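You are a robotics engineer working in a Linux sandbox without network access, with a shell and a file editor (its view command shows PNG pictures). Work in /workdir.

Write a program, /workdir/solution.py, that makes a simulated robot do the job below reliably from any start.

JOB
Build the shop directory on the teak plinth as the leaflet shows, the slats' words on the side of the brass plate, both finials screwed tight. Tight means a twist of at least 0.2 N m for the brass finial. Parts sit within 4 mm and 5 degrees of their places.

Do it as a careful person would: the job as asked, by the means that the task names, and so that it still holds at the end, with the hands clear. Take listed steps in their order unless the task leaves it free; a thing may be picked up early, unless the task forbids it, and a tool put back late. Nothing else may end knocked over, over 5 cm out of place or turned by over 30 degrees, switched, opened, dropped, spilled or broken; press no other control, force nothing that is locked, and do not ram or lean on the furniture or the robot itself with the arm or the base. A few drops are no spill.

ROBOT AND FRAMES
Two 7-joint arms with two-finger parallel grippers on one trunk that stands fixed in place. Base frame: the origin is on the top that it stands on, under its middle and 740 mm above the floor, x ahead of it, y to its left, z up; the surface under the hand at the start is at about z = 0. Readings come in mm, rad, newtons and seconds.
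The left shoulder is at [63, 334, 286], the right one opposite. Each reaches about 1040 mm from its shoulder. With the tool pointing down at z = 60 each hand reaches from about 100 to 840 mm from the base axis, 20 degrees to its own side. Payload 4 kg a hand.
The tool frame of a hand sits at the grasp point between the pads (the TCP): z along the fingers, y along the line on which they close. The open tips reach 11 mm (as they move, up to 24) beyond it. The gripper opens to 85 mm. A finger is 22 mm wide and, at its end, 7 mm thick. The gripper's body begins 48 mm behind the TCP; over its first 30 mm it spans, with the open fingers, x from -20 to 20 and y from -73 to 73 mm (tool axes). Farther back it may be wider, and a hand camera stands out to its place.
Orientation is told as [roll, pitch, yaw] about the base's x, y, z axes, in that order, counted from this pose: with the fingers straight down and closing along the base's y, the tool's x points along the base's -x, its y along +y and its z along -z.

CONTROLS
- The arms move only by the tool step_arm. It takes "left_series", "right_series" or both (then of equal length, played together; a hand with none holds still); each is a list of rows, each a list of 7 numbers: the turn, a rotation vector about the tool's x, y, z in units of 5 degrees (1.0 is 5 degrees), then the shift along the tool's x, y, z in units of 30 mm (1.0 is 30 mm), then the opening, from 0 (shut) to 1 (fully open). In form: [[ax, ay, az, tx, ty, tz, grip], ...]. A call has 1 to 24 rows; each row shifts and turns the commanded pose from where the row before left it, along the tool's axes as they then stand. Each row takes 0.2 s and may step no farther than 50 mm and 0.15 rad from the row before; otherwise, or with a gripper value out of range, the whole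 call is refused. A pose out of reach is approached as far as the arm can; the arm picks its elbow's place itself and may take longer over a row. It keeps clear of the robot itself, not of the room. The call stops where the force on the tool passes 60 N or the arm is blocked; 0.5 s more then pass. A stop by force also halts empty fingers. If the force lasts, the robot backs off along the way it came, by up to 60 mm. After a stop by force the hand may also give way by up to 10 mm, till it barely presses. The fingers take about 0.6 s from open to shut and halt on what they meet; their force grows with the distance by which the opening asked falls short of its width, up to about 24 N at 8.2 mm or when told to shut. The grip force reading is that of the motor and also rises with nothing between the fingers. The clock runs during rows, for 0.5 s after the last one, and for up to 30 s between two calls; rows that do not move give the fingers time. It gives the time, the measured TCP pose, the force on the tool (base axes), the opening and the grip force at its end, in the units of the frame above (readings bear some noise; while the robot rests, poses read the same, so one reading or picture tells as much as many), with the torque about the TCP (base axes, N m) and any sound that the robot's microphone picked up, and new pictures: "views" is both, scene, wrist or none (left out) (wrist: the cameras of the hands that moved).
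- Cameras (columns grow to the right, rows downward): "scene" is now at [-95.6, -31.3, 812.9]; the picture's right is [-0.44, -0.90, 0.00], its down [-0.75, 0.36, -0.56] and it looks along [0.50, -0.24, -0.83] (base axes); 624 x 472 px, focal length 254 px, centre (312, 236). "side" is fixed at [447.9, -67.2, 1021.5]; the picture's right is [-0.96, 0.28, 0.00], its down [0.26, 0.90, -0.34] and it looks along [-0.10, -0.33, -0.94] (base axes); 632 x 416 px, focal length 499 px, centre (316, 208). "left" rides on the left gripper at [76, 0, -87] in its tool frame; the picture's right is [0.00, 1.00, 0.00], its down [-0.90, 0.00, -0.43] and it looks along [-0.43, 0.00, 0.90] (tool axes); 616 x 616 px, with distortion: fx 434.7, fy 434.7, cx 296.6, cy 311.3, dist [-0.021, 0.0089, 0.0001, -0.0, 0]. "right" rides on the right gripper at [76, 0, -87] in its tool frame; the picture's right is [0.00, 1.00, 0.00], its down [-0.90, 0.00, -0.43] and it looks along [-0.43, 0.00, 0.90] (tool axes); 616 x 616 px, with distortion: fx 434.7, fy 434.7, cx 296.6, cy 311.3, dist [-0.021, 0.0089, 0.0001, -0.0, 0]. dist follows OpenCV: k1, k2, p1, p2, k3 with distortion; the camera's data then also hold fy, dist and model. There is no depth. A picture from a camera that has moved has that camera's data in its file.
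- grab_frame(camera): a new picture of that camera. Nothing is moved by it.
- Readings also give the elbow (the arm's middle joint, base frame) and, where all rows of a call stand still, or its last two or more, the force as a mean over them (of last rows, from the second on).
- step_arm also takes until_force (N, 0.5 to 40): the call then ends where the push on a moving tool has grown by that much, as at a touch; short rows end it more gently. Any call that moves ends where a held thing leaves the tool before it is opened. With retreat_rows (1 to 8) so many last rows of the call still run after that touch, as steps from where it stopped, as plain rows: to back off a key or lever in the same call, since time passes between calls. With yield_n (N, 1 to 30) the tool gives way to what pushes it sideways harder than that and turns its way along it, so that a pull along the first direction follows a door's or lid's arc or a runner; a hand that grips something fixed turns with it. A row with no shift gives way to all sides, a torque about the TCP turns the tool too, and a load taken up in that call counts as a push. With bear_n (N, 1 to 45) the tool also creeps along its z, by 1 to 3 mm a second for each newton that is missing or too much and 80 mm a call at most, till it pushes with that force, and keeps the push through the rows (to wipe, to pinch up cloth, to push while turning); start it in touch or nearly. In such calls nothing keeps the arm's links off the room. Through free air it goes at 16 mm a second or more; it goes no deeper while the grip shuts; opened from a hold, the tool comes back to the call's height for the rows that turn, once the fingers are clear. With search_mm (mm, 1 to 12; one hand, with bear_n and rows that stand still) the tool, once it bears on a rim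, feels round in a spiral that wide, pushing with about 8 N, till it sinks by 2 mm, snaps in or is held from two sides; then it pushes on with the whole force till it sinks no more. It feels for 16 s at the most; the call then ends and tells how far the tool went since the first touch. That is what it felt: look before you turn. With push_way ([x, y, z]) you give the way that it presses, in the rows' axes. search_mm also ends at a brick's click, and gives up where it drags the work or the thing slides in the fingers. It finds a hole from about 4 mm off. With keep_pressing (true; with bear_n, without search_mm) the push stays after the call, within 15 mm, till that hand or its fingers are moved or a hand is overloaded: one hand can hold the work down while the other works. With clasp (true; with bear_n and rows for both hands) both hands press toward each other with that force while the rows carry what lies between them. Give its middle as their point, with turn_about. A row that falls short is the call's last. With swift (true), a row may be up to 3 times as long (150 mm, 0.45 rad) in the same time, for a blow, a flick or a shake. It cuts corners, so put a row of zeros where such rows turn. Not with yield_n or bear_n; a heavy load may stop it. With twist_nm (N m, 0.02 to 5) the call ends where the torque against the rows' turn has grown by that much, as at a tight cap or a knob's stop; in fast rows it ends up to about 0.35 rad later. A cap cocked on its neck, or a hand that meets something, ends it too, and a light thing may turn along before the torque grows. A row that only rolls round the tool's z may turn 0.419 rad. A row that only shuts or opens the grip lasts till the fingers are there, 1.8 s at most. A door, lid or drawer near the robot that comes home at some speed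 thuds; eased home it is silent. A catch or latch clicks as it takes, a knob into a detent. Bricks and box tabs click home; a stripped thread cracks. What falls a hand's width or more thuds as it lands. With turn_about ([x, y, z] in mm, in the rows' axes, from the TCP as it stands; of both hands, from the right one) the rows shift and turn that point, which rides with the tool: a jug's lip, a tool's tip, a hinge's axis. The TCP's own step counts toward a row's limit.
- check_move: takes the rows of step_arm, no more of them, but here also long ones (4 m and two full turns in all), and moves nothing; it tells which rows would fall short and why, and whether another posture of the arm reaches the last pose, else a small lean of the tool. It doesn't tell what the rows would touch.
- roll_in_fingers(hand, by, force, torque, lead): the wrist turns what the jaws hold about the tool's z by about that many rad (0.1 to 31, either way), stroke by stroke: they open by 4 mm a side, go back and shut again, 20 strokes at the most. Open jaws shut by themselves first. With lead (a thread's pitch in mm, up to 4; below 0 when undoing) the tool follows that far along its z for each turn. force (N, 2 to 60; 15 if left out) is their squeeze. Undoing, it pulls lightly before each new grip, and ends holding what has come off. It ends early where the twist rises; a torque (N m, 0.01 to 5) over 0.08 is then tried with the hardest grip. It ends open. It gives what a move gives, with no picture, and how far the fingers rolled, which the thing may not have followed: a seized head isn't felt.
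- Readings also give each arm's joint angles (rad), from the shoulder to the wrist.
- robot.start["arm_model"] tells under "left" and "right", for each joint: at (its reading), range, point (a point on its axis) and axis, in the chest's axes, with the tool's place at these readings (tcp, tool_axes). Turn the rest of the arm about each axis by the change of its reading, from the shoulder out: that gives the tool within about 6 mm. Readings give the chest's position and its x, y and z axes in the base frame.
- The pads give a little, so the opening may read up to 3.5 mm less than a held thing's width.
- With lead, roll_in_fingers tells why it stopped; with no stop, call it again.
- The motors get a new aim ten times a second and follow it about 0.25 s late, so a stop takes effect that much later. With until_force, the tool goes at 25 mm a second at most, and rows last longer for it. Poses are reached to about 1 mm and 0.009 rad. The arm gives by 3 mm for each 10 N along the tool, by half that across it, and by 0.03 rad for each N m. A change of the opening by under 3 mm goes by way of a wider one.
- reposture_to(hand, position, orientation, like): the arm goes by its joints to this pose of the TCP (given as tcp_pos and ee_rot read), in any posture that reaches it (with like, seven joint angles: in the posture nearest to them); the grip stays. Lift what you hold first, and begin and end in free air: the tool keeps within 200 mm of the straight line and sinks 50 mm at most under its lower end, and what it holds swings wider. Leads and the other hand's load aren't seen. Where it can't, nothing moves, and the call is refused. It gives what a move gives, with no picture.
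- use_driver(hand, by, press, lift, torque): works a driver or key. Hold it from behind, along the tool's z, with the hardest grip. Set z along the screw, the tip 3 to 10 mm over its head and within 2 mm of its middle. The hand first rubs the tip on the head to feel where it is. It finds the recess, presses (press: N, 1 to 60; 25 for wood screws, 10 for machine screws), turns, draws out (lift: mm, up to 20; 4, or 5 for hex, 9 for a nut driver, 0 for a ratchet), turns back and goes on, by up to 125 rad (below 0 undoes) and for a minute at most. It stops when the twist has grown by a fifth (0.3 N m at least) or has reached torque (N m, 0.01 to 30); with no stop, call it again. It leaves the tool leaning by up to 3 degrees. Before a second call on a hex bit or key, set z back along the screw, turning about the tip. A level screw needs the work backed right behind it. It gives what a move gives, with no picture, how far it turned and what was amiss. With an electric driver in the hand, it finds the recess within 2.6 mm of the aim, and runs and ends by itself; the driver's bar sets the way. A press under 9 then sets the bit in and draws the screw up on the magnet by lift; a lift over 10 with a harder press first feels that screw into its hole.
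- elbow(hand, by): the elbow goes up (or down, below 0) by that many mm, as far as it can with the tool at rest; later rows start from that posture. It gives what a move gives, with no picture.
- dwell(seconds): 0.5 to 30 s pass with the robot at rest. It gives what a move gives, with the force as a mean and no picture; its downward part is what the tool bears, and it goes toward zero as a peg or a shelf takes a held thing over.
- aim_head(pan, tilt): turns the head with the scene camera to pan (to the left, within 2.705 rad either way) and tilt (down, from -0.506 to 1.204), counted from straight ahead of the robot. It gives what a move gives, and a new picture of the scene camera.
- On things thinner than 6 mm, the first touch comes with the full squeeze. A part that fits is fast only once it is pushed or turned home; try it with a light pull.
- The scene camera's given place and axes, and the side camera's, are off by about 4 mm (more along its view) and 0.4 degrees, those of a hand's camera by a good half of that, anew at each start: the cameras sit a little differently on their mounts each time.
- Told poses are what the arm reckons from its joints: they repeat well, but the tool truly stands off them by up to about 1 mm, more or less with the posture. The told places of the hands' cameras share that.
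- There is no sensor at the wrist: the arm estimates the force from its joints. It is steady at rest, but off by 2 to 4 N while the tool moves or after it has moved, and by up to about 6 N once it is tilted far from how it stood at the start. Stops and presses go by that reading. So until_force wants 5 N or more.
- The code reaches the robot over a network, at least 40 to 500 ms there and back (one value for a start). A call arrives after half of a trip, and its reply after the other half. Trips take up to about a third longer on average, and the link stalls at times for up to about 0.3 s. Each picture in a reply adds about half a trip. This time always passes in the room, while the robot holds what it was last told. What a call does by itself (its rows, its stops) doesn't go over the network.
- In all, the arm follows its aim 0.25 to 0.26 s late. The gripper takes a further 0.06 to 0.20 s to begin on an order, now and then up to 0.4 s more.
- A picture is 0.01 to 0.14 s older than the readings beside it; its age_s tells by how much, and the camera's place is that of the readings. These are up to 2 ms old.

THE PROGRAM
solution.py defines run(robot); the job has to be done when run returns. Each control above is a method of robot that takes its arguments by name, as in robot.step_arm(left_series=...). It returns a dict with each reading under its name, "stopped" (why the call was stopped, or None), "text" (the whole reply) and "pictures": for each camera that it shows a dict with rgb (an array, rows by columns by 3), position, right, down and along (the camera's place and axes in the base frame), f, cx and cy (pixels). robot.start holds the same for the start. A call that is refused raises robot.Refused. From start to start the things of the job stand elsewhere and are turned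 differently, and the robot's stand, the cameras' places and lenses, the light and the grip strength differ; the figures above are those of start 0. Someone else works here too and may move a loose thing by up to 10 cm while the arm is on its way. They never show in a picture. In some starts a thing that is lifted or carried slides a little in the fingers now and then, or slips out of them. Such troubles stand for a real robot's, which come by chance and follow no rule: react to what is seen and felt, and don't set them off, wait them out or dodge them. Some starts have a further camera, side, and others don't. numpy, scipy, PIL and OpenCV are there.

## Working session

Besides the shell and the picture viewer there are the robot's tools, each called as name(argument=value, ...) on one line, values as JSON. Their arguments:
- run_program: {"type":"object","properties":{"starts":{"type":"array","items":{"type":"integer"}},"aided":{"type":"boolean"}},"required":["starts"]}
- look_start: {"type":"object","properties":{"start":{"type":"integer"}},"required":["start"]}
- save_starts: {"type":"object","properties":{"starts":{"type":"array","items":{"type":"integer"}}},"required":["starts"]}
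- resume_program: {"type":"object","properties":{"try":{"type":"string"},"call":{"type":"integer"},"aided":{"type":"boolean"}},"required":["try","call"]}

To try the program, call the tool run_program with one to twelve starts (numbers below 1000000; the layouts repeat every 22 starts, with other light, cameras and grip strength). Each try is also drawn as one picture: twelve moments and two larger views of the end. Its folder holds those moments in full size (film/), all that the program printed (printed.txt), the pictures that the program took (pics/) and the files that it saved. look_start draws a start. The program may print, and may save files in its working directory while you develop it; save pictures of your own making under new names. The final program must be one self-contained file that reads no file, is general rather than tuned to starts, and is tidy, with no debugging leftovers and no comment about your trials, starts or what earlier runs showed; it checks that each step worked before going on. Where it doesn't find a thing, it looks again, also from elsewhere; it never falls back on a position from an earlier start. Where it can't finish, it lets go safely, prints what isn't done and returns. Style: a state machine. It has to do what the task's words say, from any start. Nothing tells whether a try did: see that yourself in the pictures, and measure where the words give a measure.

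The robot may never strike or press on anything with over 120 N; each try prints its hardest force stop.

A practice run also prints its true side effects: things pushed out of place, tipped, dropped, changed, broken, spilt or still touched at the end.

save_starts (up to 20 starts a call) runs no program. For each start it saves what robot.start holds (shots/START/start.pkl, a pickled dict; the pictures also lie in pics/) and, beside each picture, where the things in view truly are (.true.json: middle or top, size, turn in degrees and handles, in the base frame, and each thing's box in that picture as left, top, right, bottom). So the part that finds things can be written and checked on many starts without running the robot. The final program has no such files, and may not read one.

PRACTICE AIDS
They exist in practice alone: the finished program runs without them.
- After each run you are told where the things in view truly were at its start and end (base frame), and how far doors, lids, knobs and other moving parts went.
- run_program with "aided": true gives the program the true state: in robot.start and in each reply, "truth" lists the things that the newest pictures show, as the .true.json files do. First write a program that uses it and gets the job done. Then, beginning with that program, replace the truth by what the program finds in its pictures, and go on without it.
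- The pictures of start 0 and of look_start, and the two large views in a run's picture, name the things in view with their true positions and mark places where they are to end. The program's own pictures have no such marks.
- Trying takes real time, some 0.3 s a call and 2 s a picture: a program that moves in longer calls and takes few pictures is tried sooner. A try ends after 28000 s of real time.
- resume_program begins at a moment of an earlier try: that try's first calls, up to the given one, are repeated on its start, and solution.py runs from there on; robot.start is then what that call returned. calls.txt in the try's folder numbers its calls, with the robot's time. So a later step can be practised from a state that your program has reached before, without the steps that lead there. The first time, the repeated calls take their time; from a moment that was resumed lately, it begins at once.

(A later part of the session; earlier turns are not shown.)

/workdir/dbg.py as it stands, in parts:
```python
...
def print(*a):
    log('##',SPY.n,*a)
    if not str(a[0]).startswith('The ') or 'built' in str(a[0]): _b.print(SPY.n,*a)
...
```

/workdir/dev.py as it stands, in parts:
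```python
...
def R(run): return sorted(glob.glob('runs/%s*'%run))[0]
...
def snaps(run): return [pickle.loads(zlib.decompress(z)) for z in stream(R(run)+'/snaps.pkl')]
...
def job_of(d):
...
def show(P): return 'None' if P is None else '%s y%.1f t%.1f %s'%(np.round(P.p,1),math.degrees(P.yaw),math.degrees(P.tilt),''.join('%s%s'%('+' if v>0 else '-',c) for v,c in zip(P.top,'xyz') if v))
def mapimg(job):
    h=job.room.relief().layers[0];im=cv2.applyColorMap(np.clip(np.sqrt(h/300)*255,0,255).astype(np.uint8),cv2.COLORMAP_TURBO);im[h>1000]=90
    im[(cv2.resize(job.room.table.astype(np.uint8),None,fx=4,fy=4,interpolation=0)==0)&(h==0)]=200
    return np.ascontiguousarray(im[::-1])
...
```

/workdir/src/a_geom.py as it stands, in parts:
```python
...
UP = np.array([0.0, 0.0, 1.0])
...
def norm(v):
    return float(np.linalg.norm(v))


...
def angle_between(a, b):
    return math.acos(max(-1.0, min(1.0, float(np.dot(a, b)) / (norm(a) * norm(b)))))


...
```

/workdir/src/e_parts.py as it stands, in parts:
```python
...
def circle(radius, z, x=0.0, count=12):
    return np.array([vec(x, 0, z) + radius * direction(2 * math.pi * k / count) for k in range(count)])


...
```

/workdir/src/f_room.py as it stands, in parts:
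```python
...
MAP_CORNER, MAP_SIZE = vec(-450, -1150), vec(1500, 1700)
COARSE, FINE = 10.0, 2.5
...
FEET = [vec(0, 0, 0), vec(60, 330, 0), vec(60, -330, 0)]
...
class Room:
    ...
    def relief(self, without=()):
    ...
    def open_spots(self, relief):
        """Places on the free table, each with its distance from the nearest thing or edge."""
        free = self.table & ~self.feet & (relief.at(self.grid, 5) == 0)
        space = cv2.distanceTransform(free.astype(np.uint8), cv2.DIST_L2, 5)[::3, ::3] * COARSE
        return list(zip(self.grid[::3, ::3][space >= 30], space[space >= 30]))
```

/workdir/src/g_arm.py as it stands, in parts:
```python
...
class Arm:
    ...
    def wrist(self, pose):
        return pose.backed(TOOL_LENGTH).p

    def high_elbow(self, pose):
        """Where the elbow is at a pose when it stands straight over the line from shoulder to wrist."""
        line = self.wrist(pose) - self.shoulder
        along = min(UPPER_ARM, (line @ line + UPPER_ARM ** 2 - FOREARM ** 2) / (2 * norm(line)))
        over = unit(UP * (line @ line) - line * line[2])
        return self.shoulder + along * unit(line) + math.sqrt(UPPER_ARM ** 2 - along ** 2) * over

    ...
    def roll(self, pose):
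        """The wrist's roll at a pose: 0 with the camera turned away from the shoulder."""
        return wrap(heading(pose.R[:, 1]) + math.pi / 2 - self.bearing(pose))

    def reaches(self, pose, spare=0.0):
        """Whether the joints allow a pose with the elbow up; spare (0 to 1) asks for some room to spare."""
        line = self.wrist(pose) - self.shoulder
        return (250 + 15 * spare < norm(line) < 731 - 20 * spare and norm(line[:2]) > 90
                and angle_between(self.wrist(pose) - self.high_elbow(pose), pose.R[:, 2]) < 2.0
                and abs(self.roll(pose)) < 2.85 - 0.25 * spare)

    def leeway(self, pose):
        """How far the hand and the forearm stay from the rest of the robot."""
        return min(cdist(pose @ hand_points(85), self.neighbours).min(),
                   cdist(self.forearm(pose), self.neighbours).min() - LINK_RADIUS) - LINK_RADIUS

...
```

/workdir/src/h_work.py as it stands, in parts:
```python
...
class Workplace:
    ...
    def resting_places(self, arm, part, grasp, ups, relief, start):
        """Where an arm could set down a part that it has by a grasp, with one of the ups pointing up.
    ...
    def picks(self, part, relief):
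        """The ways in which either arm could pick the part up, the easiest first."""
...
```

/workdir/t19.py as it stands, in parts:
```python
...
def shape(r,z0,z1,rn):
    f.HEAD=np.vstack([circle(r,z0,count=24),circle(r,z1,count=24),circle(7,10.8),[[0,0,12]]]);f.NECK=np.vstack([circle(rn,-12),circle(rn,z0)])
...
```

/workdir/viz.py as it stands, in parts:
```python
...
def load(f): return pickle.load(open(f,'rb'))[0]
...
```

```bash
cd /workdir && cat dev.py && cat t34.py && cat src/e_parts.py | sed -n 1,260p
```

```text
import glob,pickle,re,zlib,sys,time
for f in sorted(glob.glob('src/*.py')): exec(compile((open('src/a_geom.py').read().split('# ---')[0] if 0 else '')+open(f).read(),f,'exec'))
from mont import mont
D=math.radians
np.set_printoptions(precision=2,suppress=True,linewidth=170)
def stream(f):
    with open(f,'rb') as h:
        while True:
            try: yield pickle.load(h)
            except EOFError: return
PO=lambda x:None if x is None else Pose(*x)
def mk(d):
    v=View.__new__(View);v.rgb=(cv2.imdecode(d['jpg'],1) if 'jpg' in d else d['rgb']).astype(np.float32);v.camera=Pose(*d['cam']);v.tool=Pose(*d['tool']);v.focal=d['focal'];v.centre=d['centre'];v.dist=d['dist']
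    v.table_hue=d.get('table_hue',TABLE_HUE);v.tone=cv2.GaussianBlur(np.log(v.rgb+20),(0,0),0.6);v.free=np.ones(v.rgb.shape[:2],np.float32);v.x=d
    if 'free' in d: v.free=d['free'].astype(np.float32)
    else:
        for c in finger_hulls(d['opening']): v.hide(v.tool@c)
    v.things={k:PO(p) for k,p in d.get('things',{}).items()}
    return v
def R(run): return sorted(glob.glob('runs/%s*'%run))[0]
class Views:
    def __init__(s,run): s.d=list(stream(R(run)+'/views.pkl'))
    def __getitem__(s,i): return [mk(s.d[k]) for k in i] if isinstance(i,(list,tuple,range)) else mk(s.d[i])
    def where(s,**k): return [i for i,d in enumerate(s.d) if all((b in (d[a] or '')) if isinstance(b,str) else d[a]==b for a,b in k.items())]
def snaps(run): return [pickle.loads(zlib.decompress(z)) for z in stream(R(run)+'/snaps.pkl')]
def bgr(v): return np.ascontiguousarray(v.rgb[...,::-1]).astype(np.uint8)
def draw(view,items,scale=1):
    im=bgr(view)
    if scale!=1: im=cv2.resize(im,None,fx=scale,fy=scale,interpolation=cv2.INTER_CUBIC)
    for E,P in items:
        pts=E.points[E.facing(P.inverse()@view.camera.p)][:,::2].reshape(-1,3) if isinstance(E,Edges) else E
        for uv in view.project(P@pts):
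            x,y=np.round((uv+.5)*scale-.5).astype(int)
            if 0<=x<im.shape[1] and 0<=y<im.shape[0]: im[y,x]=(0,255,0)
    return im
def crop(v,items,p,half,scale):
    im=draw(v,items,scale);c=(np.clip(v.project(p),0,615)*scale).astype(int);h=int(half*scale)
    im=cv2.copyMakeBorder(im,h,h,h,h,0);return im[c[1]:c[1]+2*h,c[0]:c[0]+2*h].copy()
class FakeRobot:
    Refused=Trouble
    start=pickle.load(open('shots/0/start.pkl','rb'))
def job_of(d):
    job=Job(FakeRobot());by={t.name:t for t in job.room.things}
    for k,(p,f,r,*e) in d['things'].items(): by[k].pose,by[k].fitted,by[k].read,by[k].handled,by[k].tight=PO(p),f,r,*(e or (1,0))
    for k,v in d['room'].items(): setattr(job.room,k,v)
    job.room.bound=job.room.bound.astype(np.float32)
    if 'explained' in d['room']: job.room.claims={'old':d['room']['explained']}
    for a in job.arms:
        e=d['arms'][a.side];a.mount,a.table_hue,a.grip,a.load,a.held,a.aim,a.shoulder=PO(e['mount']),e['hue'],e['grip'],by.get(e['load']),PO(e['held']),PO(e['aim']),e['shoulder'];a.pose=a.aim
    job.part=by.get(d['part']);job.by=by;return job
def show(P): return 'None' if P is None else '%s y%.1f t%.1f %s'%(np.round(P.p,1),math.degrees(P.yaw),math.degrees(P.tilt),''.join('%s%s'%('+' if v>0 else '-',c) for v,c in zip(P.top,'xyz') if v))
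def mapimg(job):
    h=job.room.relief().layers[0];im=cv2.applyColorMap(np.clip(np.sqrt(h/300)*255,0,255).astype(np.uint8),cv2.COLORMAP_TURBO);im[h>1000]=90
    im[(cv2.resize(job.room.table.astype(np.uint8),None,fx=4,fy=4,interpolation=0)==0)&(h==0)]=200
    return np.ascontiguousarray(im[::-1])
cols=dict(bare=(60,60,60),pine=(120,170,170),teak=(30,70,150),white=(255,255,255),black=(120,0,120),red=(0,0,255),yellow=(0,255,255),green=(0,255,0),blue=(255,0,0),brass=(0,160,255))
def paint(v):
    im=np.zeros(v.rgb.shape,np.float32)
    for k,c in cols.items():
        m=v.maps[k][...,None];im=im*(1-m)+m*np.array(c)
    return im.astype(np.uint8)
from dev import *
# what would be planned for every slat / post at each start's first snapshot after stock
for run in sorted(glob.glob('runs/021_*')):
    S=[pickle.loads(zlib.decompress(z)) for z in stream(run+'/snaps.pkl')]
    d=[s for s in S if s['state']=='LOCATE' and 'slat' in s['part']]
    if not d: continue
    job=job_of(d[0]);out=[]
    for s in job.slats:
        s.adopt(s.pose,job.plinth.pose);rel=job.room.relief(without=[s]);t=time.time()
        if job.fitting_grasps(s,s.pose,rel,0): out.append('direct')
        else:
            arm,pose,grasp=job.picks(s,rel)[0];ps=list(job.resting_places(arm,s,grasp,[UP],rel,pose.p))
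            out.append('%s%d@%d,%d(%.1fs)'%(arm.side[0],len(ps),*ps[0].p[:2],time.time()-t) if ps else 'NONE')
        s.pose=None
    print(run[9:],*out)


# ---------------------------------------------------------------- the parts
# A part's frame has its origin in the middle of its body, with z up and x along its length when it is in place.
# The brass plate and the words face -y. A post's groove faces +x.

SLAT_ORDER = ("blue", "yellow", "green", "white", "red", "black")
PLINTH_SIZE = vec(250, 110, 39)
POST_SIZE = vec(22, 22, 188)
SLAT_SIZE = vec(150, 6, 26)
RAIL_SIZE = vec(200, 28, 14)
FINIAL_SIZE = vec(26.8, 26.8, 24)
RACK_SIZE, RACK_FLOOR = vec(250, 110, 17), 8.0
HOLDER_SIZE = vec(150, 70, 32)
SOCKET_X, SOCKET_WIDTH, SOCKET_DEPTH = 79.0, 22.7, 30.6
GROOVE_FLOOR, GROOVE_MOUTH = 3.6, 10.0
STUD_X, STUD_LENGTH, TENON = -3.0, 23.0, 30.0
HOLE_X, HOLE_RADIUS = 82.0, 3.6
DECK = PLINTH_SIZE[2] / 2
FRAME_TOP = DECK + POST_SIZE[2] - SOCKET_DEPTH

UPRIGHT = np.eye(3)
ON_FACE = turn([-math.pi / 2, 0, 0])
ON_END = turn([0, math.pi / 2, 0])
UPSIDE_DOWN = turn([math.pi, 0, 0])
HALF_TURN = turn([0, 0, math.pi])
QUARTER_TURNS = [turn(UP * k * math.pi / 2) for k in range(4)]


def corners(size):
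    return box(*[(-side / 2, side / 2) for side in size])


def rim(size, z, x=0.0, trim=0.0, face=UP):
    """The four edges of a level rectangle, shortened by trim at the corners."""
    a, b = size[0] / 2, size[1] / 2
    return ([((x - a + trim, s * b, z), (x + a - trim, s * b, z), face, (0, s, 0)) for s in (-1, 1)]
            + [((x + s * a, trim - b, z), (x + s * a, b - trim, z), face, (s, 0, 0)) for s in (-1, 1)])


def face_rim(size, normal, trim=0.0):
    """The four edges of one face of a box."""
    R = np.round(turn_onto(UP, normal))
    turned = np.abs(R.T) @ size
    return [[R @ np.array(item, float) for item in edge] for edge in rim(turned, turned[2] / 2, trim=trim)]


def uprights(size):
    return [(corner, corner * [1, 1, -1], np.sign(corner) * [1, 0, 0], np.sign(corner) * [0, 1, 0])
            for corner in corners(size)[::2]]


def circle(radius, z, x=0.0, count=12):
    return np.array([vec(x, 0, z) + radius * direction(2 * math.pi * k / count) for k in range(count)])


def ring(radius, z, x=0.0, face=UP, count=12):
    points = circle(radius, z, x, count)
    return [(a, b, face, unit((a + b) / 2 - vec(x, 0, z))) for a, b in zip(points, np.roll(points, 1, 0))]


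def post_top():
    half, mouth = POST_SIZE[0] / 2, GROOVE_MOUTH / 2
    outline = [(half, -mouth), (half, -half), (-half, -half), (-half, half), (half, half), (half, mouth),
               (GROOVE_FLOOR, mouth), (GROOVE_FLOOR, -mouth), (half, -mouth)]
    return [((*a, POST_SIZE[2] / 2), (*b, POST_SIZE[2] / 2), UP) for a, b in zip(outline, outline[1:])]


SOCKET_EDGES = [Edges(rim([SOCKET_WIDTH] * 2, DECK, x, trim=1), 4, dark=-1) for x in (-SOCKET_X, SOCKET_X)]
PLINTH_EDGES = Edges(rim(PLINTH_SIZE, DECK, trim=7), 12) + SOCKET_EDGES[0] + SOCKET_EDGES[1]
POST_TOP_EDGES = Edges(post_top(), 3)
POST_FOOT_EDGES = Edges(rim(POST_SIZE, -POST_SIZE[2] / 2, trim=1, face=-UP), 3, dark=1)
TENON_EDGES = Edges(rim(POST_SIZE, TENON - POST_SIZE[2] / 2, trim=1, face=-UP), 3)
HOLE_EDGES = Edges([edge for x in (-HOLE_X, HOLE_X) for edge in ring(HOLE_RADIUS, RAIL_SIZE[2] / 2, x)])


def steady_score(views, edges, pose, reach=1):
    """How well most of the views bear out the edges."""
    return float(np.median([edge_score([view], edges, pose, reach) for view in views]))


def mean_colour(views, colour, points):
    values, shown = np.concatenate([view.read(colour, points) for view in views], 1)
    return float((values * shown).sum() / max(shown.sum(), 1))


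class Thing:
    """A box-like thing on the table: what it looks like, and where it is believed to be."""

    rests = [(UPRIGHT, 0)]
    twins = [UPRIGHT, HALF_TURN]
    glossy = False
    sure = 0.68

    def __init__(self, name, size, colour):
        """rests lists the ways it can lie, as attitude and floor; twins the turns that leave its looks alike."""
        self.name, self.size, self.colour = name, size, colour
        self.bulk = box(*[np.linspace(-side / 2, side / 2, 2 + int(side / 12)) for side in size])
        self.pose = None

    def contains(self, point):
        return bool(np.all(np.abs(self.pose.inverse() @ point) < self.size / 2 + 3))

    def half_height(self, R):
        return float(-(self.bulk @ R[2]).min())

    def resting(self, place, yaw, attitude, floor=0.0):
        return Pose(at_height(place, floor + self.half_height(attitude)), turn(UP * yaw) @ attitude)

    def bodies(self, pose):
        """The convex bodies that it is made of, as their corners in the room."""
        return [pose @ corners(self.size)]

    def lit(self, pose):
        """The bodies or faces that are sure to show its colour. The sides of a glossy thing mirror the table."""
        if not self.glossy:
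            return self.bodies(pose)
        points = corners(self.size)
        return [pose @ points[points[:, axis] * pose.R[2, axis] > 0] for axis in np.flatnonzero(abs(pose.R[2]) > 0.55)]

    def patch(self, attitude):
        """Length and width of the coloured patch that it makes from above, and its height over the middle."""
        length, width, _ = np.abs(attitude) @ self.size
        return length, max(width, 7), self.half_height(attitude) * (1 if self.glossy else 0.5)

    def focus(self, pose):
        """The point to look at."""
        return np.vstack(self.lit(pose)).mean(0)

    def viewing(self, pose, bearing):
        """The side, slant and distance of two views that tell its pose."""
        extent = np.ptp(self.lit(pose)[0], axis=0).max()
        middle, apart = (heading(pose.R[:, self.size.argmax()]), math.pi / 2) if extent > 60 else (bearing, 0.95)
        return [(middle + sign * apart, 0.45, 140 + 0.7 * extent) for sign in (-1, 1)]

    def edges(self, pose):
        return Edges(face_rim(self.size, pose.top, trim=0.1 * self.size.min()), 7)

    def freedoms(self, pose, lift=0.0, lean=0.0):
        """How far to shift and turn it about its own axes for like effect; lift and lean weigh the unlevel ones."""
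        vertical = pose.top != 0
        levers = np.maximum(np.roll(self.size, 1), np.roll(self.size, 2))
        return np.r_[np.where(vertical, lift, 1.0), np.where(vertical, 1.0, lean) * 2 / levers]

    def moves(self, pose, lift=0.0, lean=0.0):
        steps = 4 * self.freedoms(pose, lift, lean)
        return (np.kron(np.eye(2), pose.R.T) * steps[:, None])[steps > 0]

    def merit(self, views, pose):
        """How well the pictures bear out its edges and colour at a pose, from 0 to 1; above sure it is seen."""
        if pose.p[2] < self.half_height(pose.R) - 3:
            return 0.0
        return 0.7 * edge_score(views, self.edges(pose), pose) + 0.3 * likeness(views, self, pose)

    def by_colour(self, views, pose, lift=0.0, lean=0.0):
        return climb(functools.partial(evidence, views, self), pose, self.moves(pose, lift, lean))

    def fits(self, views, guess):
        """Poses near a guess that the pictures suggest, the plainest first."""
        level = guess.levelled()
        yield self.polish(views, level)
        yield self.grounded(views, self.polish(views, level, 1))
        yield self.polish(views, self.by_colour(views, level))
        level = self.by_colour(views, level, 1)
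        yield self.grounded(views, self.polish(views, level, 1))
        for start in (guess, level):
            yield self.polish(views, self.by_colour(views, start, 1, 1), 1, 1)

    def refine(self, views, guess):
        """The merit and the pose of the best fit near a guess."""
        best = -1.0, guess
        for pose in self.fits(views, guess):
            if self.merit(views, pose) > best[0] + 0.03:
                best = self.merit(views, pose), pose
            if best[0] > 0.87 and best[1].top[2]:
                break
        return best

    def grounded(self, views, pose):
        """Set down on the table, or on another known floor, if it is nearly there."""
        underside = max(0.0, pose.p[2] - self.half_height(pose.R))
        floor = min([0] + [floor for _, floor in self.rests], key=lambda floor: abs(floor - underside))
        if abs(floor - underside) > 3.5:
            return pose
        return self.polish(views, Pose(at_height(pose.p, floor + self.half_height(pose.R)), pose.R))

    def polish(self, views, pose, lift=0.0, lean=0.0):
        """A pose that is nearly right, drawn onto the edges in the pictures."""
        return fit_edges(views, self.edges(pose), pose, 2 * self.freedoms(pose, lift, lean), (8, 5, 3, 2, 2))[0]

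    def adopt(self, pose, hint=None):
        """Believes in that one of the poses which look alike that is nearest to the last."""
        hint = hint or self.pose or pose
        self.pose = min((Pose(pose.p, pose.R @ twin) for twin in self.twins), key=hint.angle_to)


class Plinth(Thing):
    sure = 0.45

    def __init__(self):
        super().__init__("plinth", PLINTH_SIZE, "teak")

    def edges(self, pose):
        return PLINTH_EDGES

    def fits(self, views, guess):
        yield self.polish(views, guess)
        yield self.polish(views, self.by_colour(views, guess))

    def viewing(self, pose, bearing):
        return [(pose.yaw + side, 0.5, 330) for side in (-math.pi / 2, math.pi / 2)]

    def plate_share(self, views, side):
        """How much brass the middle of a long side shows, beyond what its ends do."""
        views = [view for view in views if side * (self.pose.inverse() @ view.camera.p)[1] > PLINTH_SIZE[1] / 2 + 20]
        if not views:
            return 0.0
        middle, ends = (self.pose @ box(xs, [side * PLINTH_SIZE[1] / 2], range(-6, 7, 2))
                        for xs in (range(-48, 49, 2), [*range(-110, -70, 2), *range(70, 110, 2)]))
        return max(mean_colour(views, colour, middle) - mean_colour(views, colour, ends)
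                   for colour in ("brass", "yellow"))


class Stud(Thing):
    """What stands out of the top rail of a post's stud."""

    def __init__(self):
        super().__init__("stud", vec(6, 6, STUD_LENGTH - RAIL_SIZE[2]), "grey")

    def bodies(self, pose):
        return [pose @ np.vstack([circle(3, sign * self.size[2] / 2) for sign in (-1, 1)])]

    def find(self, views, guess):
        """Its pose within a few millimetres of a guess, or None."""
        merit = functools.partial(evidence, views, self)
        pose = max((guess.shifted(miss) for miss in hexagons(2, 3)), key=merit)
        pose = climb(merit, pose, np.eye(6)[:2])
        return pose if likeness(views, self, pose) > 0.25 else None


class Part(Thing):
    """A thing to be fitted: its home in the plinth's frame, and the grasps in its own frame that fit it."""

    halfway_ups = []
    best_roll = 0.0
    play = vec(3.5, 3.5, 3.5)

    def __init__(self, name, size, colour, home):
        super().__init__(name, size, colour)
        self.home = home
        self.handled = self.fitted = False

    def homes(self):
        return [self.home]

    def sits(self, pose):
        """Whether a pose in the plinth's frame is its home, as far as pictures can tell."""
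        return any(np.all(abs(pose.p - home.p) < self.play) and pose.angle_to(home) < 0.07 for home in self.homes())

    def guises(self, pose):
```

```bash
cd /workdir && cat src/e_parts.py | sed -n 260,480p; cat src/d_find.py
```

```text
    def guises(self, pose):
        """Poses that are as good as this one."""
        return [pose]

    def grasp_cost(self, rank):
        return 0.0

    def width(self, grasp):
        return float(self.size[np.abs(grasp.R[:, 1]).argmax()])

    def in_hand(self, views, held):
        """Its pose in the tool's frame, after it may have slid and swung between the pads, and how well that fits."""
        pose, share = self.fit_in_hand(views, held, (10, 6, 3, 2, 2))
        if share > 0.8:
            return pose, share
        slips = itertools.product(np.arange(-3, 15, 1.5), np.arange(-0.6, 0.6, 0.02))
        trials = [held.turned([0, swing, 0], UP * 17).shifted(UP * slide) for slide, swing in slips]
        trials.sort(key=lambda trial: 0.3 * held.angle_to(trial) - steady_score(views, self.held_edges, trial, 2))
        fits = [self.fit_in_hand(views, trial, (4, 3, 2, 2)) for trial in trials[:6]]
        return max([(pose, share)] + fits, key=lambda fit: fit[1] - 0.3 * held.angle_to(fit[0]))

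    def fit_in_hand(self, views, held, reaches):
        across = np.abs(held.R[1]) > 0.9
        sigma = np.r_[np.where(across, 0.3, 2.0), np.where(across, 0.03, 0.004)]
        return fit_edges(views, self.held_edges, held, sigma, reaches)


class Post(Part):
    sure = 0.73
    glossy = True
    rests = [(UPRIGHT, 6), (ON_END, 0), (ON_END, 30)]
    twins = [UPRIGHT]
    grasps = [tool_down((0, 0, 80), side * math.pi / 2, lean)
              for sides in ((-1, 1), (0, 2)) for lean in (0, 0.13, 0.26) for side in sides]
    held_edges = POST_TOP_EDGES + Edges(uprights(POST_SIZE), 12) + POST_FOOT_EDGES + TENON_EDGES

    def __init__(self, name, side):
        home = Pose((side * SOCKET_X, 0, FRAME_TOP - POST_SIZE[2] / 2), HALF_TURN if side > 0 else UPRIGHT)
        super().__init__(name, POST_SIZE, "white", home)
        self.bulk = np.vstack([self.bulk, circle(3, POST_SIZE[2] / 2 + STUD_LENGTH, STUD_X, 4)])

    def grasp_cost(self, rank):
        return rank // 2

    def half_height(self, R):
        return float(np.abs(R[2]) @ self.size) / 2

    def edges(self, pose):
        return POST_TOP_EDGES if pose.top[2] else super().edges(pose)

    def fits(self, views, guess):
        if not guess.top[2]:
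            for pose in super().fits(views, guess):
                yield max((pose @ Pose(R=flip) for flip in (UPRIGHT, UPSIDE_DOWN)),
                          key=functools.partial(self.stud_shows, views))
            return
        for start in (guess, self.by_colour(views, guess), self.by_colour(views, guess, 1)):
            spins = (self.polish(views, start @ Pose.upright((0, 0, 0), k * math.pi / 6), 1) for k in range(12))
            yield max(spins, key=functools.partial(self.groove_shows, views))

    def in_hand(self, views, held):
        """Its head tells how far it slid. Its foot is the edge that stays while the background changes."""
        slides = [held.shifted(slide * held.R[:, 2]) for slide in np.arange(-26, 26, 0.5)]
        held = max(slides, key=lambda pose: edge_score(views[:1], POST_TOP_EDGES, pose))
        swings = [held.turned([0, swing, 0], held @ (UP * 88)) for swing in np.arange(-0.1, 0.1, 0.002)]
        held = max(swings, key=lambda pose: (steady_score(views, POST_FOOT_EDGES, pose)
                                             + 0.3 * steady_score(views, TENON_EDGES, pose)))
        return self.fit_in_hand(views, held, (2, 2, 2))

    def stud_shows(self, views, pose):
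        stud = pose @ box(range(-5, 6), range(-5, 6), POST_SIZE[2] / 2 + np.arange(8, 20, 2))
        return mean_colour(views, "grey", stud) - mean_colour(views, "bare", stud)

    def groove_shows(self, views, pose):
        notch = pose @ box(np.arange(5.5, 10), np.arange(-3, 4), [POST_SIZE[2] / 2])
        return edge_score(views, POST_TOP_EDGES, pose) - 0.3 * mean_colour(views, "white", notch)


class Slat(Part):
    glossy = True
    play = vec(9, 3, 3.5)
    rests = [(UPRIGHT, RACK_FLOOR), (UPRIGHT, 39), (ON_FACE, 0), (ON_FACE, 34)]
    twins = [UPRIGHT, HALF_TURN, UPSIDE_DOWN, HALF_TURN @ UPSIDE_DOWN]
    grasps = [tool_down((36, 0, 23), 0), tool_down((-36, 0, 23), math.pi)]
    halfway_ups = [turn([-0.42, 0, 0]) @ -UP]
    held_edges = Edges(face_rim(SLAT_SIZE, UP), 3) + Edges(uprights(SLAT_SIZE), 4) + Edges(
        [((x, -3, -13), (x, 3, -13), (x / 75, 0, 0)) for x in (-75, 75)], 3)

    def __init__(self, colour):
        home = Pose((0, 0, DECK + SLAT_SIZE[2] * (SLAT_ORDER.index(colour) + 0.5)))
        super().__init__(colour + " slat", SLAT_SIZE, colour, home)
        self.sure = 0.68 if colour in ("white", "black") else 0.55
        self.read = False

    def viewing(self, pose, bearing):
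        if not pose.top[2]:
            return super().viewing(pose, bearing)
        return [(heading(pose.R[:, 1] if self.in_rack(pose) else -pose.R[:, 1]), 0.8, 230), (bearing, 0.2, 220)]

    @staticmethod
    def in_rack(pose):
        return pose.top[2] > 0 and 17 < pose.p[2] < 25

    @staticmethod
    def legible(sight, normal):
        """Whether a face with this normal is seen large enough along a line of sight."""
        return sight @ normal / norm(sight) ** 2 > 0.0018

    def strokes(self, view, pose):
        """The steps in tone along the left and the right end of the face toward -y, or None for a poor view."""
        x, z = np.meshgrid(np.arange(-62, 62.1, 0.25), np.arange(-2.5 if self.in_rack(pose) else -5, 5.1, 0.25))
        pixels = view.project(pose @ np.stack([x, np.full_like(x, -SLAT_SIZE[1] / 2), z], -1))
        if not self.legible(view.camera.p - pose.p, -pose.R[:, 1]) or view.sample(view.free, pixels).mean() < 0.99:
            return None
        tone = cv2.GaussianBlur(view.sample(view.tone, pixels).mean(2), (0, 0), 1.6)
        steps = tone[:, 4:] - tone[:, :-4]
        return np.array([steps[:, :192], steps[:, -192:]])

    def read_words(self, views):
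        """Turns the believed pose so that the words are on its front, the straight-stemmed capitals at the left.

        A blank back is all that needs to be seen while it stands in the rack as it was packed.
        """
        for view in views:
            from_front = (self.pose.inverse() @ view.camera.p)[1] < 0
            pose = self.pose @ Pose(R=UPRIGHT if from_front else HALF_TURN)
            steps = self.strokes(view, pose)
            if steps is None:
                continue
            if np.percentile(abs(steps), 92) > 0.09:
                left, right = (steps.mean(1) ** 2).mean(1) / (steps ** 2).mean((1, 2))
                self.pose, self.read = pose @ Pose(R=UPRIGHT if left > right else HALF_TURN @ UPSIDE_DOWN), True
                return
            self.read = not from_front and (self.read or self.in_rack(pose) and not self.handled)
            self.pose = pose @ Pose(R=HALF_TURN)


class Rail(Part):
    sure = 0.6
    rests = [(UPRIGHT, 0), (ON_FACE, 0), (UPRIGHT, 39)]
    twins = [UPRIGHT]
    grasps = [tool_down((0, 0, 19), side) for side in (0, math.pi)]
    halfway_ups = [vec(0, y, z) for y in (-0.79, 0.79) for z in (-0.61, 0.61)]
    held_edges = Edges(face_rim(RAIL_SIZE, UP, trim=4), 8) + HOLE_EDGES

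    def __init__(self):
        super().__init__("top rail", RAIL_SIZE, "teak", Pose((0, 0, FRAME_TOP + RAIL_SIZE[2] / 2)))

    def homes(self):
        return [self.home, Pose(self.home.p, HALF_TURN)]

    def edges(self, pose):
        return self.held_edges if pose.top[2] > 0 else super().edges(pose)

    def in_hand(self, views, held):
        """Only its holes tell how far along it the fingers are."""
        held = super().in_hand(views, held)[0]
        slides = [held.shifted(slide * held.R[:, 0]) for slide in np.arange(-10, 10.1, 0.25)]
        return self.fit_in_hand(views, max(slides, key=lambda pose: edge_score(views, HOLE_EDGES, pose)), (2, 2, 2))

    def adopt(self, pose, hint=None):
        self.pose = Pose(pose.p, pose.R @ UPSIDE_DOWN) if pose.R[2, 2] < 0 else pose


class Finial(Part):
    HEAD = np.vstack([circle(13.4, -5.5), circle(13.4, 7), circle(7, 10.8), [[0, 0, 12]]])
    NECK = np.vstack([circle(8, -12), circle(8, -5.5)])
    HEAD_EDGES = Edges(ring(13.3, 7, count=24) + ring(13.3, -5.5, face=-UP, count=24))
    NECK_EDGES = Edges(ring(8, -12, face=-UP, count=16) + [edge[:3] for edge in ring(3.5, -12, face=-UP)])
    SPINS = [turn(UP * k * math.pi / 6) for k in range(12)]

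    sure = 0.62
    best_roll = 1.3
    rests = [(UPRIGHT, 0), (UPRIGHT, 39)]
    twins = [UPRIGHT]
    grasps = [tool_down((0, 0, 14.5), k * math.pi / 6) for k in range(12)]
    halfway_ups = [sign * axis for axis in np.eye(3)[:2] for sign in (-1, 1)]

    def __init__(self, name, side):
        home = Pose((side * HOLE_X, 0, FRAME_TOP + RAIL_SIZE[2] + FINIAL_SIZE[2] / 2))
        super().__init__(name, FINIAL_SIZE, "brass", home)
        self.bulk = np.vstack([self.HEAD, self.NECK])
        self.tight = False

    def sits(self, pose):
        return self.tight and norm(pose.p - self.home.p) < 4

    def homes(self):
        return [Pose(self.home.p, spin) for spin in self.SPINS]

    def guises(self, pose):
        return [Pose(pose.p, pose.R @ spin) for spin in self.SPINS[:3]] if pose.top[2] else [pose]

    def bodies(self, pose):
        return [pose @ self.HEAD, pose @ self.NECK]

    def patch(self, attitude):
        return 22, 22, 0

    def merit(self, views, pose):
        return 0.3 * edge_score(views, self.HEAD_EDGES, pose) + 0.7 * likeness(views, self, pose)

    def polish(self, views, pose, lift=0.0, lean=0.0):
        return self.by_colour(views, pose, lift, lean)

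    def fits(self, views, guess):
        """Its outline tells whether it lies on its side, and the bore in its neck whether it is upside down."""
        middle = self.by_colour(views, Pose(guess.p), 1).p
        attitudes = [UPRIGHT] + [spin @ ON_END for spin in self.SPINS[::2] if self.handled]
        pose = max((self.by_colour(views, Pose(middle, attitude), 1) for attitude in attitudes),
                   key=functools.partial(evidence, views, self))
        if pose.top[2] and self.handled:
            flipped = Pose(pose.p, UPSIDE_DOWN)
            flipped = fit_edges(views, self.HEAD_EDGES + self.NECK_EDGES, flipped, (1, 1, 1, 0, 0, 0))[0]
            pose = flipped if edge_score(views, self.NECK_EDGES, flipped) > 0.68 else pose
        yield self.grounded(views, pose)


# ---------------------------------------------------------------- finding things by their colour


def level_grid(centre, radius, cell, z):
    steps = np.arange(-round(radius / cell), round(radius / cell) + 1) * cell
    return np.stack(np.meshgrid(centre[0] + steps, centre[1] + steps, [z]), -1)[:, :, 0]


def plan_view(views, colour, grid):
    """A colour's mean over the views at each point of the grid."""
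    total, count = np.zeros((2, *grid.shape[:-1]), np.float32)
    for view in views:
        value, shown = view.read(colour, grid)
        total += value * shown
        count += shown
    return total / np.maximum(count, 1)


def find_patches(views, colour, length, width, z, centre, radius, allowed, count=3):
    """The places and headings on a level where a rectangle of that colour stands out best."""
    cell, border = (5.0, 15.0) if width > 50 else (2.5, 10.0)
    grid = level_grid(centre, radius + length / 2 + border, cell, z)
    image = plan_view(views, colour, grid)
    size, middle = image.shape, (len(image) - 1) / 2
    along, across, strip = (2 * round(side / cell / 2 - 0.4) + 1 for side in (length, width, border))
    best, headings = np.full(size, -1, np.float32), np.zeros(size)
    for yaw in np.arange(0, math.pi, min(0.5, 1.1 * min(width, 25) / length)) if length > width else (0, 0.5, 1):
        spin = cv2.getRotationMatrix2D((middle, middle), math.degrees(yaw), 1)
        level = cv2.warpAffine(image, spin, size)
        sides, ends = cv2.blur(level, (along, strip)), cv2.blur(level, (strip, across))
        score = cv2.blur(level, (along, across)) - 0.4 * sum(
            np.roll(sides, s * ((across + strip) // 2 + 2), 0) + np.roll(ends, s * ((along + strip) // 2 + 2), 1)
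            for s in (-1, 1))
        score = cv2.warpAffine(score, spin, size, flags=cv2.WARP_INVERSE_MAP)
        headings[score > best] = yaw
        best = np.maximum(best, score)
    best[~allowed(grid) | (np.linalg.norm((grid - centre)[..., :2], axis=2) > radius)] = -1
    patches = []
    for _ in range(count):
        row, column = np.unravel_index(best.argmax(), size)
        if best[row, column] > 0.12:
            patches.append((grid[row, column], headings[row, column]))
        cv2.circle(best, (int(column), int(row)), round(max(0.2 * length, 20) / cell), -1, -1)
    return patches


def cover(view, thing, pose, rim_width=0):
    """The pixels that a thing would cover, as masks of those sure and those allowed to show its colour.

    With rim_width the second mask is a rim around the thing. Also returns the masks' window in the picture.
    """
    sure, whole = ([np.clip(view.project(points), -2000, 2000) for points in bodies]
                   for bodies in (thing.lit(pose), thing.bodies(pose)))
    pixels = np.vstack(whole)
    low = np.clip(pixels.min(0) - 2 * rim_width - 1, 0, view.free.shape[::-1]).astype(int)
    high = np.clip(pixels.max(0) + 2 * rim_width + 2, 0, view.free.shape[::-1]).astype(int)
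    window = np.s_[low[1]:high[1], low[0]:high[0]]
    masks = np.zeros((2, *view.free[window].shape), np.uint8)
    if masks.size:
        for mask, outlines in zip(masks, (sure, whole)):
            for outline in outlines:
                cv2.fillConvexPoly(mask, cv2.convexHull(np.round((outline - low) * 16).astype(np.int32)), 1, shift=4)
        if rim_width:
            inner = cv2.dilate(masks[1], np.ones((3, 3), np.uint8), iterations=rim_width)
            masks[1] = cv2.dilate(inner, np.ones((3, 3), np.uint8), iterations=rim_width) - inner
    return masks * view.free[window], window


def evidence(views, thing, pose):
    """Pixels of the right colour that the thing would cover, less those that should have it and do not."""
    total = 0.0
    for view in views:
        (sure, allowed), window = cover(view, thing, pose)
        colour = view.maps[thing.colour][window]
        total += float((sure * (0.7 * colour - 0.4) + 0.3 * allowed * colour).sum())
    return total


def likeness(views, thing, pose):
    """The share of the thing that shows its colour, less the share of its surroundings that does."""
    coloured, area = np.zeros(2), np.full(2, 30.0)
    for view in views:
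        masks, window = cover(view, thing, pose, 4)
        coloured += (masks * view.maps[thing.colour][window]).sum((1, 2))
        area += masks.sum((1, 2))
    return float(coloured / area @ [1, -1])


def climb(merit, pose, moves, rounds=7):
    """Shifts and turns a pose, by shrinking moves in the room's axes, to where its merit is highest."""
    best, chance = merit(pose), np.random.default_rng(0)
    for scale in np.geomspace(1, 0.06, rounds):
        mixed = np.linalg.qr(chance.normal(size=(len(moves),) * 2))[0] @ moves
        for move in np.vstack([moves, mixed]) * scale:
            for sign in (1, -1):
                start = best
                for _ in range(6):
                    trial = pose.turned(sign * move[3:], pose.p).shifted(sign * move[:3])
                    score = merit(trial)
                    if score <= best:
                        break
                    pose, best = trial, score
                if best > start:
                    break
    return pose


def candidates(views, thing, centre, radius, room, rests=None):
    """The poses in which the thing might be resting, the likeliest first."""
    relief, found = room.relief(without=[thing]), []
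    for attitude, floor in rests or thing.rests:
        length, width, lift = thing.patch(attitude)
        z = floor + thing.half_height(attitude) + lift
        allowed = lambda grid: room.could_rest(relief, grid, floor)
        for place, yaw in find_patches(views, thing.colour, length, width, z, centre, radius, allowed):
            pose = thing.resting(place, yaw, attitude, floor)
            pose = climb(functools.partial(evidence, views, thing), pose, thing.moves(pose), 3)
            if not room.taken(thing, pose):
                found.append((likeness(views, thing, pose), pose))
    return [pose for score, pose in sorted(found, key=lambda entry: -entry[0]) if score > 0.12]
```

```bash
cd /workdir && cat > t37.py <<'E'
from dev import *
S=snaps('022_start14')
d=[s for s in S if s['state']=='REGRASP'][0]
job=job_of(d);s=job.part;rel=job.room.relief(without=[s])
for t in job.room.things: print(t.name,show(t.pose))
t=time.time();P=job.picks(s,rel);print(len(P),time.time()-t)
for arm,pose,g in P[:10]: print(arm.side,g.p,math.degrees((pose@g).lean),math.degrees(arm.roll(pose@g)),arm.leeway(pose@g))
sp=job.room.open_spots(rel);print(len(sp))
im=mapimg(job)
H=im.shape[0]
def px(p): return (int((p[0]-MAP_CORNER[0])/FINE),H-1-int((p[1]-MAP_CORNER[1])/FINE))
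for p,sz in sp: cv2.circle(im,px(p),1,(255,255,255),-1)
for f in FEET: cv2.circle(im,px(f),18,(0,0,255),1)
cv2.imwrite('tmp/m14.png',cv2.resize(im,None,fx=1.4,fy=1.4))
arm,pose,g=P[0];t=time.time();print(len(list(job.resting_places(arm,s,g,[UP],rel,pose.p))),time.time()-t)
E
python t37.py
```

```text
plinth [  36.3 -527.9   19.5] y-79.2 t0.0 +z
slat rack [  10.5 -176.8    8.5] y-3.9 t0.0 +z
post holder [ 161.9 -850.2   16. ] y83.8 t0.0 +z
first post [  21.4 -450.7  102.4] y-79.4 t0.0 +z
second post [  51.1 -605.6  102.4] y100.7 t0.0 +z
blue slat [ -10.5 -173.2   21. ] y-93.8 t0.0 +z
yellow slat [ -94.1 -165.3   21. ] y85.3 t0.0 +z
green slat [ 115.9 -180.1   21. ] y85.9 t0.0 +z
white slat [  31.3 -177.1   21. ] y86.0 t0.0 +z
red slat [ -52.5 -171.4   21. ] y86.2 t0.0 +z
black slat [  74.1 -170.3   21. ] y85.3 t0.0 +z
top rail [-161.  -717.1    7. ] y87.2 t0.0 +z
first finial [  36.5 -832.5   12. ] y71.2 t0.0 +z
second finial [  14.4 -769.    12. ] y36.4 t0.0 +z
119 0.0918419361114502
left [ 0.    0.   20.75] 0.0 4.4823487474517725 10.873196713749579
left [ 0.    0.   20.75] 0.0 4.4823487474517725 10.873196713749579
left [ 0.    0.   23.95] 0.0 4.4823487474517725 10.83275789147109
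left [20.    0.   20.75] 0.0 4.314221053508492 9.311628474435636
left [20.    0.   20.75] 0.0 4.314221053508492 9.311628474435636
left [-20.    -0.    20.75] 0.0 4.664081763804196 7.875252566431357
left [-20.    -0.    20.75] 0.0 4.664081763804196 7.875252566431357
left [20.    0.   23.95] 0.0 4.314221053508492 9.219172202004557
left [-20.    -0.    23.95] 0.0 4.664081763804196 8.087523182202105
left [-42.    -0.    20.75] 0.0 4.8817600551172715 3.7843479777427405
469
0 1.9596178531646729
```

View /workdir/tmp/m14.png

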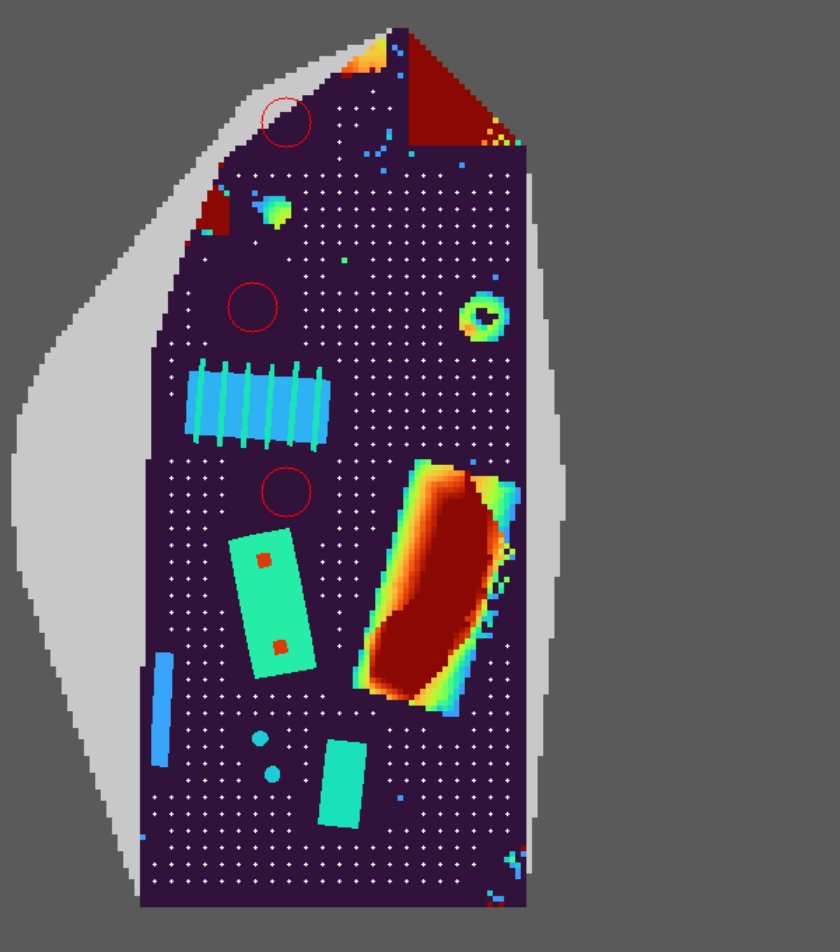

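```bash
cd /workdir && cat > t38.py <<'E'
from dev import *
S=snaps('022_start14')
d=[s for s in S if s['state']=='REGRASP'][0]
job=job_of(d);s=job.part;rel=job.room.relief(without=[s]);a=job.right
print(a.shoulder)
for sl in job.slats:
  for g in sl.grasps:
    end=job.plinth.pose@sl.home@g
    line=a.wrist(end)-a.shoulder
    print(sl.name,end.p,norm(line),norm(line[:2]),math.degrees(angle_between(a.wrist(end)-a.high_elbow(end),end.R[:,2])),math.degrees(a.roll(end)),a.reaches(end))
E
python t38.py; python - <<'E'
import pickle,numpy as np
s=pickle.load(open('/workdir/shots/0/start.pkl','rb'))
print(np.degrees(s['arm_model']['right']['range']))
E
```

```text
[  59.8 -335.6  285.7]
blue slat [  43.06 -563.31   75.  ] 248.7871435965949 228.32784065670293 17.406744877862103 14.982703763816705 False
blue slat [  29.59 -492.58   75.  ] 187.92976931835454 159.86293565442224 10.426550114331423 -158.33077477614682 False
yellow slat [  43.06 -563.31  101.  ] 260.2088446209174 228.32784065670293 24.97501525478301 14.982703763816705 True
yellow slat [  29.59 -492.58  101.  ] 202.80827940705467 159.86293565442224 21.067697464209346 -158.33077477614682 False
green slat [  43.06 -563.31  127.  ] 273.631582276156 228.32784065670293 32.32695559405231 14.982703763816705 True
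green slat [  29.59 -492.58  127.  ] 219.76532528142366 159.86293565442224 30.820908553217247 -158.33077477614682 False
white slat [  43.06 -563.31  153.  ] 288.7764582145725 228.32784065670293 39.381975566150096 14.982703763816705 True
white slat [  29.59 -492.58  153.  ] 238.3577105865257 159.86293565442224 39.66700973336129 -158.33077477614682 False
red slat [  43.06 -563.31  179.  ] 305.38736519206674 228.32784065670293 46.102349424139824 14.982703763816705 True
red slat [  29.59 -492.58  179.  ] 258.232449928451 159.86293565442224 47.676173494297544 -158.33077477614682 True
black slat [  43.06 -563.31  205.  ] 323.23836842019966 228.32784065670293 52.481854104290186 14.982703763816705 True
black slat [  29.59 -492.58  205.  ] 279.1157433683201 159.86293565442224 54.95357436465608 -158.33077477614682 True
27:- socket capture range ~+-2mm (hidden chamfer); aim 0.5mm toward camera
--
[[-175.00021824  175.00021824]
 [-125.99972169  125.99972169]
 [-175.00021824  175.00021824]
 [   2.00019566  145.00014809]
 [-175.00021824  175.00021824]
 [-117.0002736   117.0002736 ]
 [-175.00021824  175.00021824]]
```

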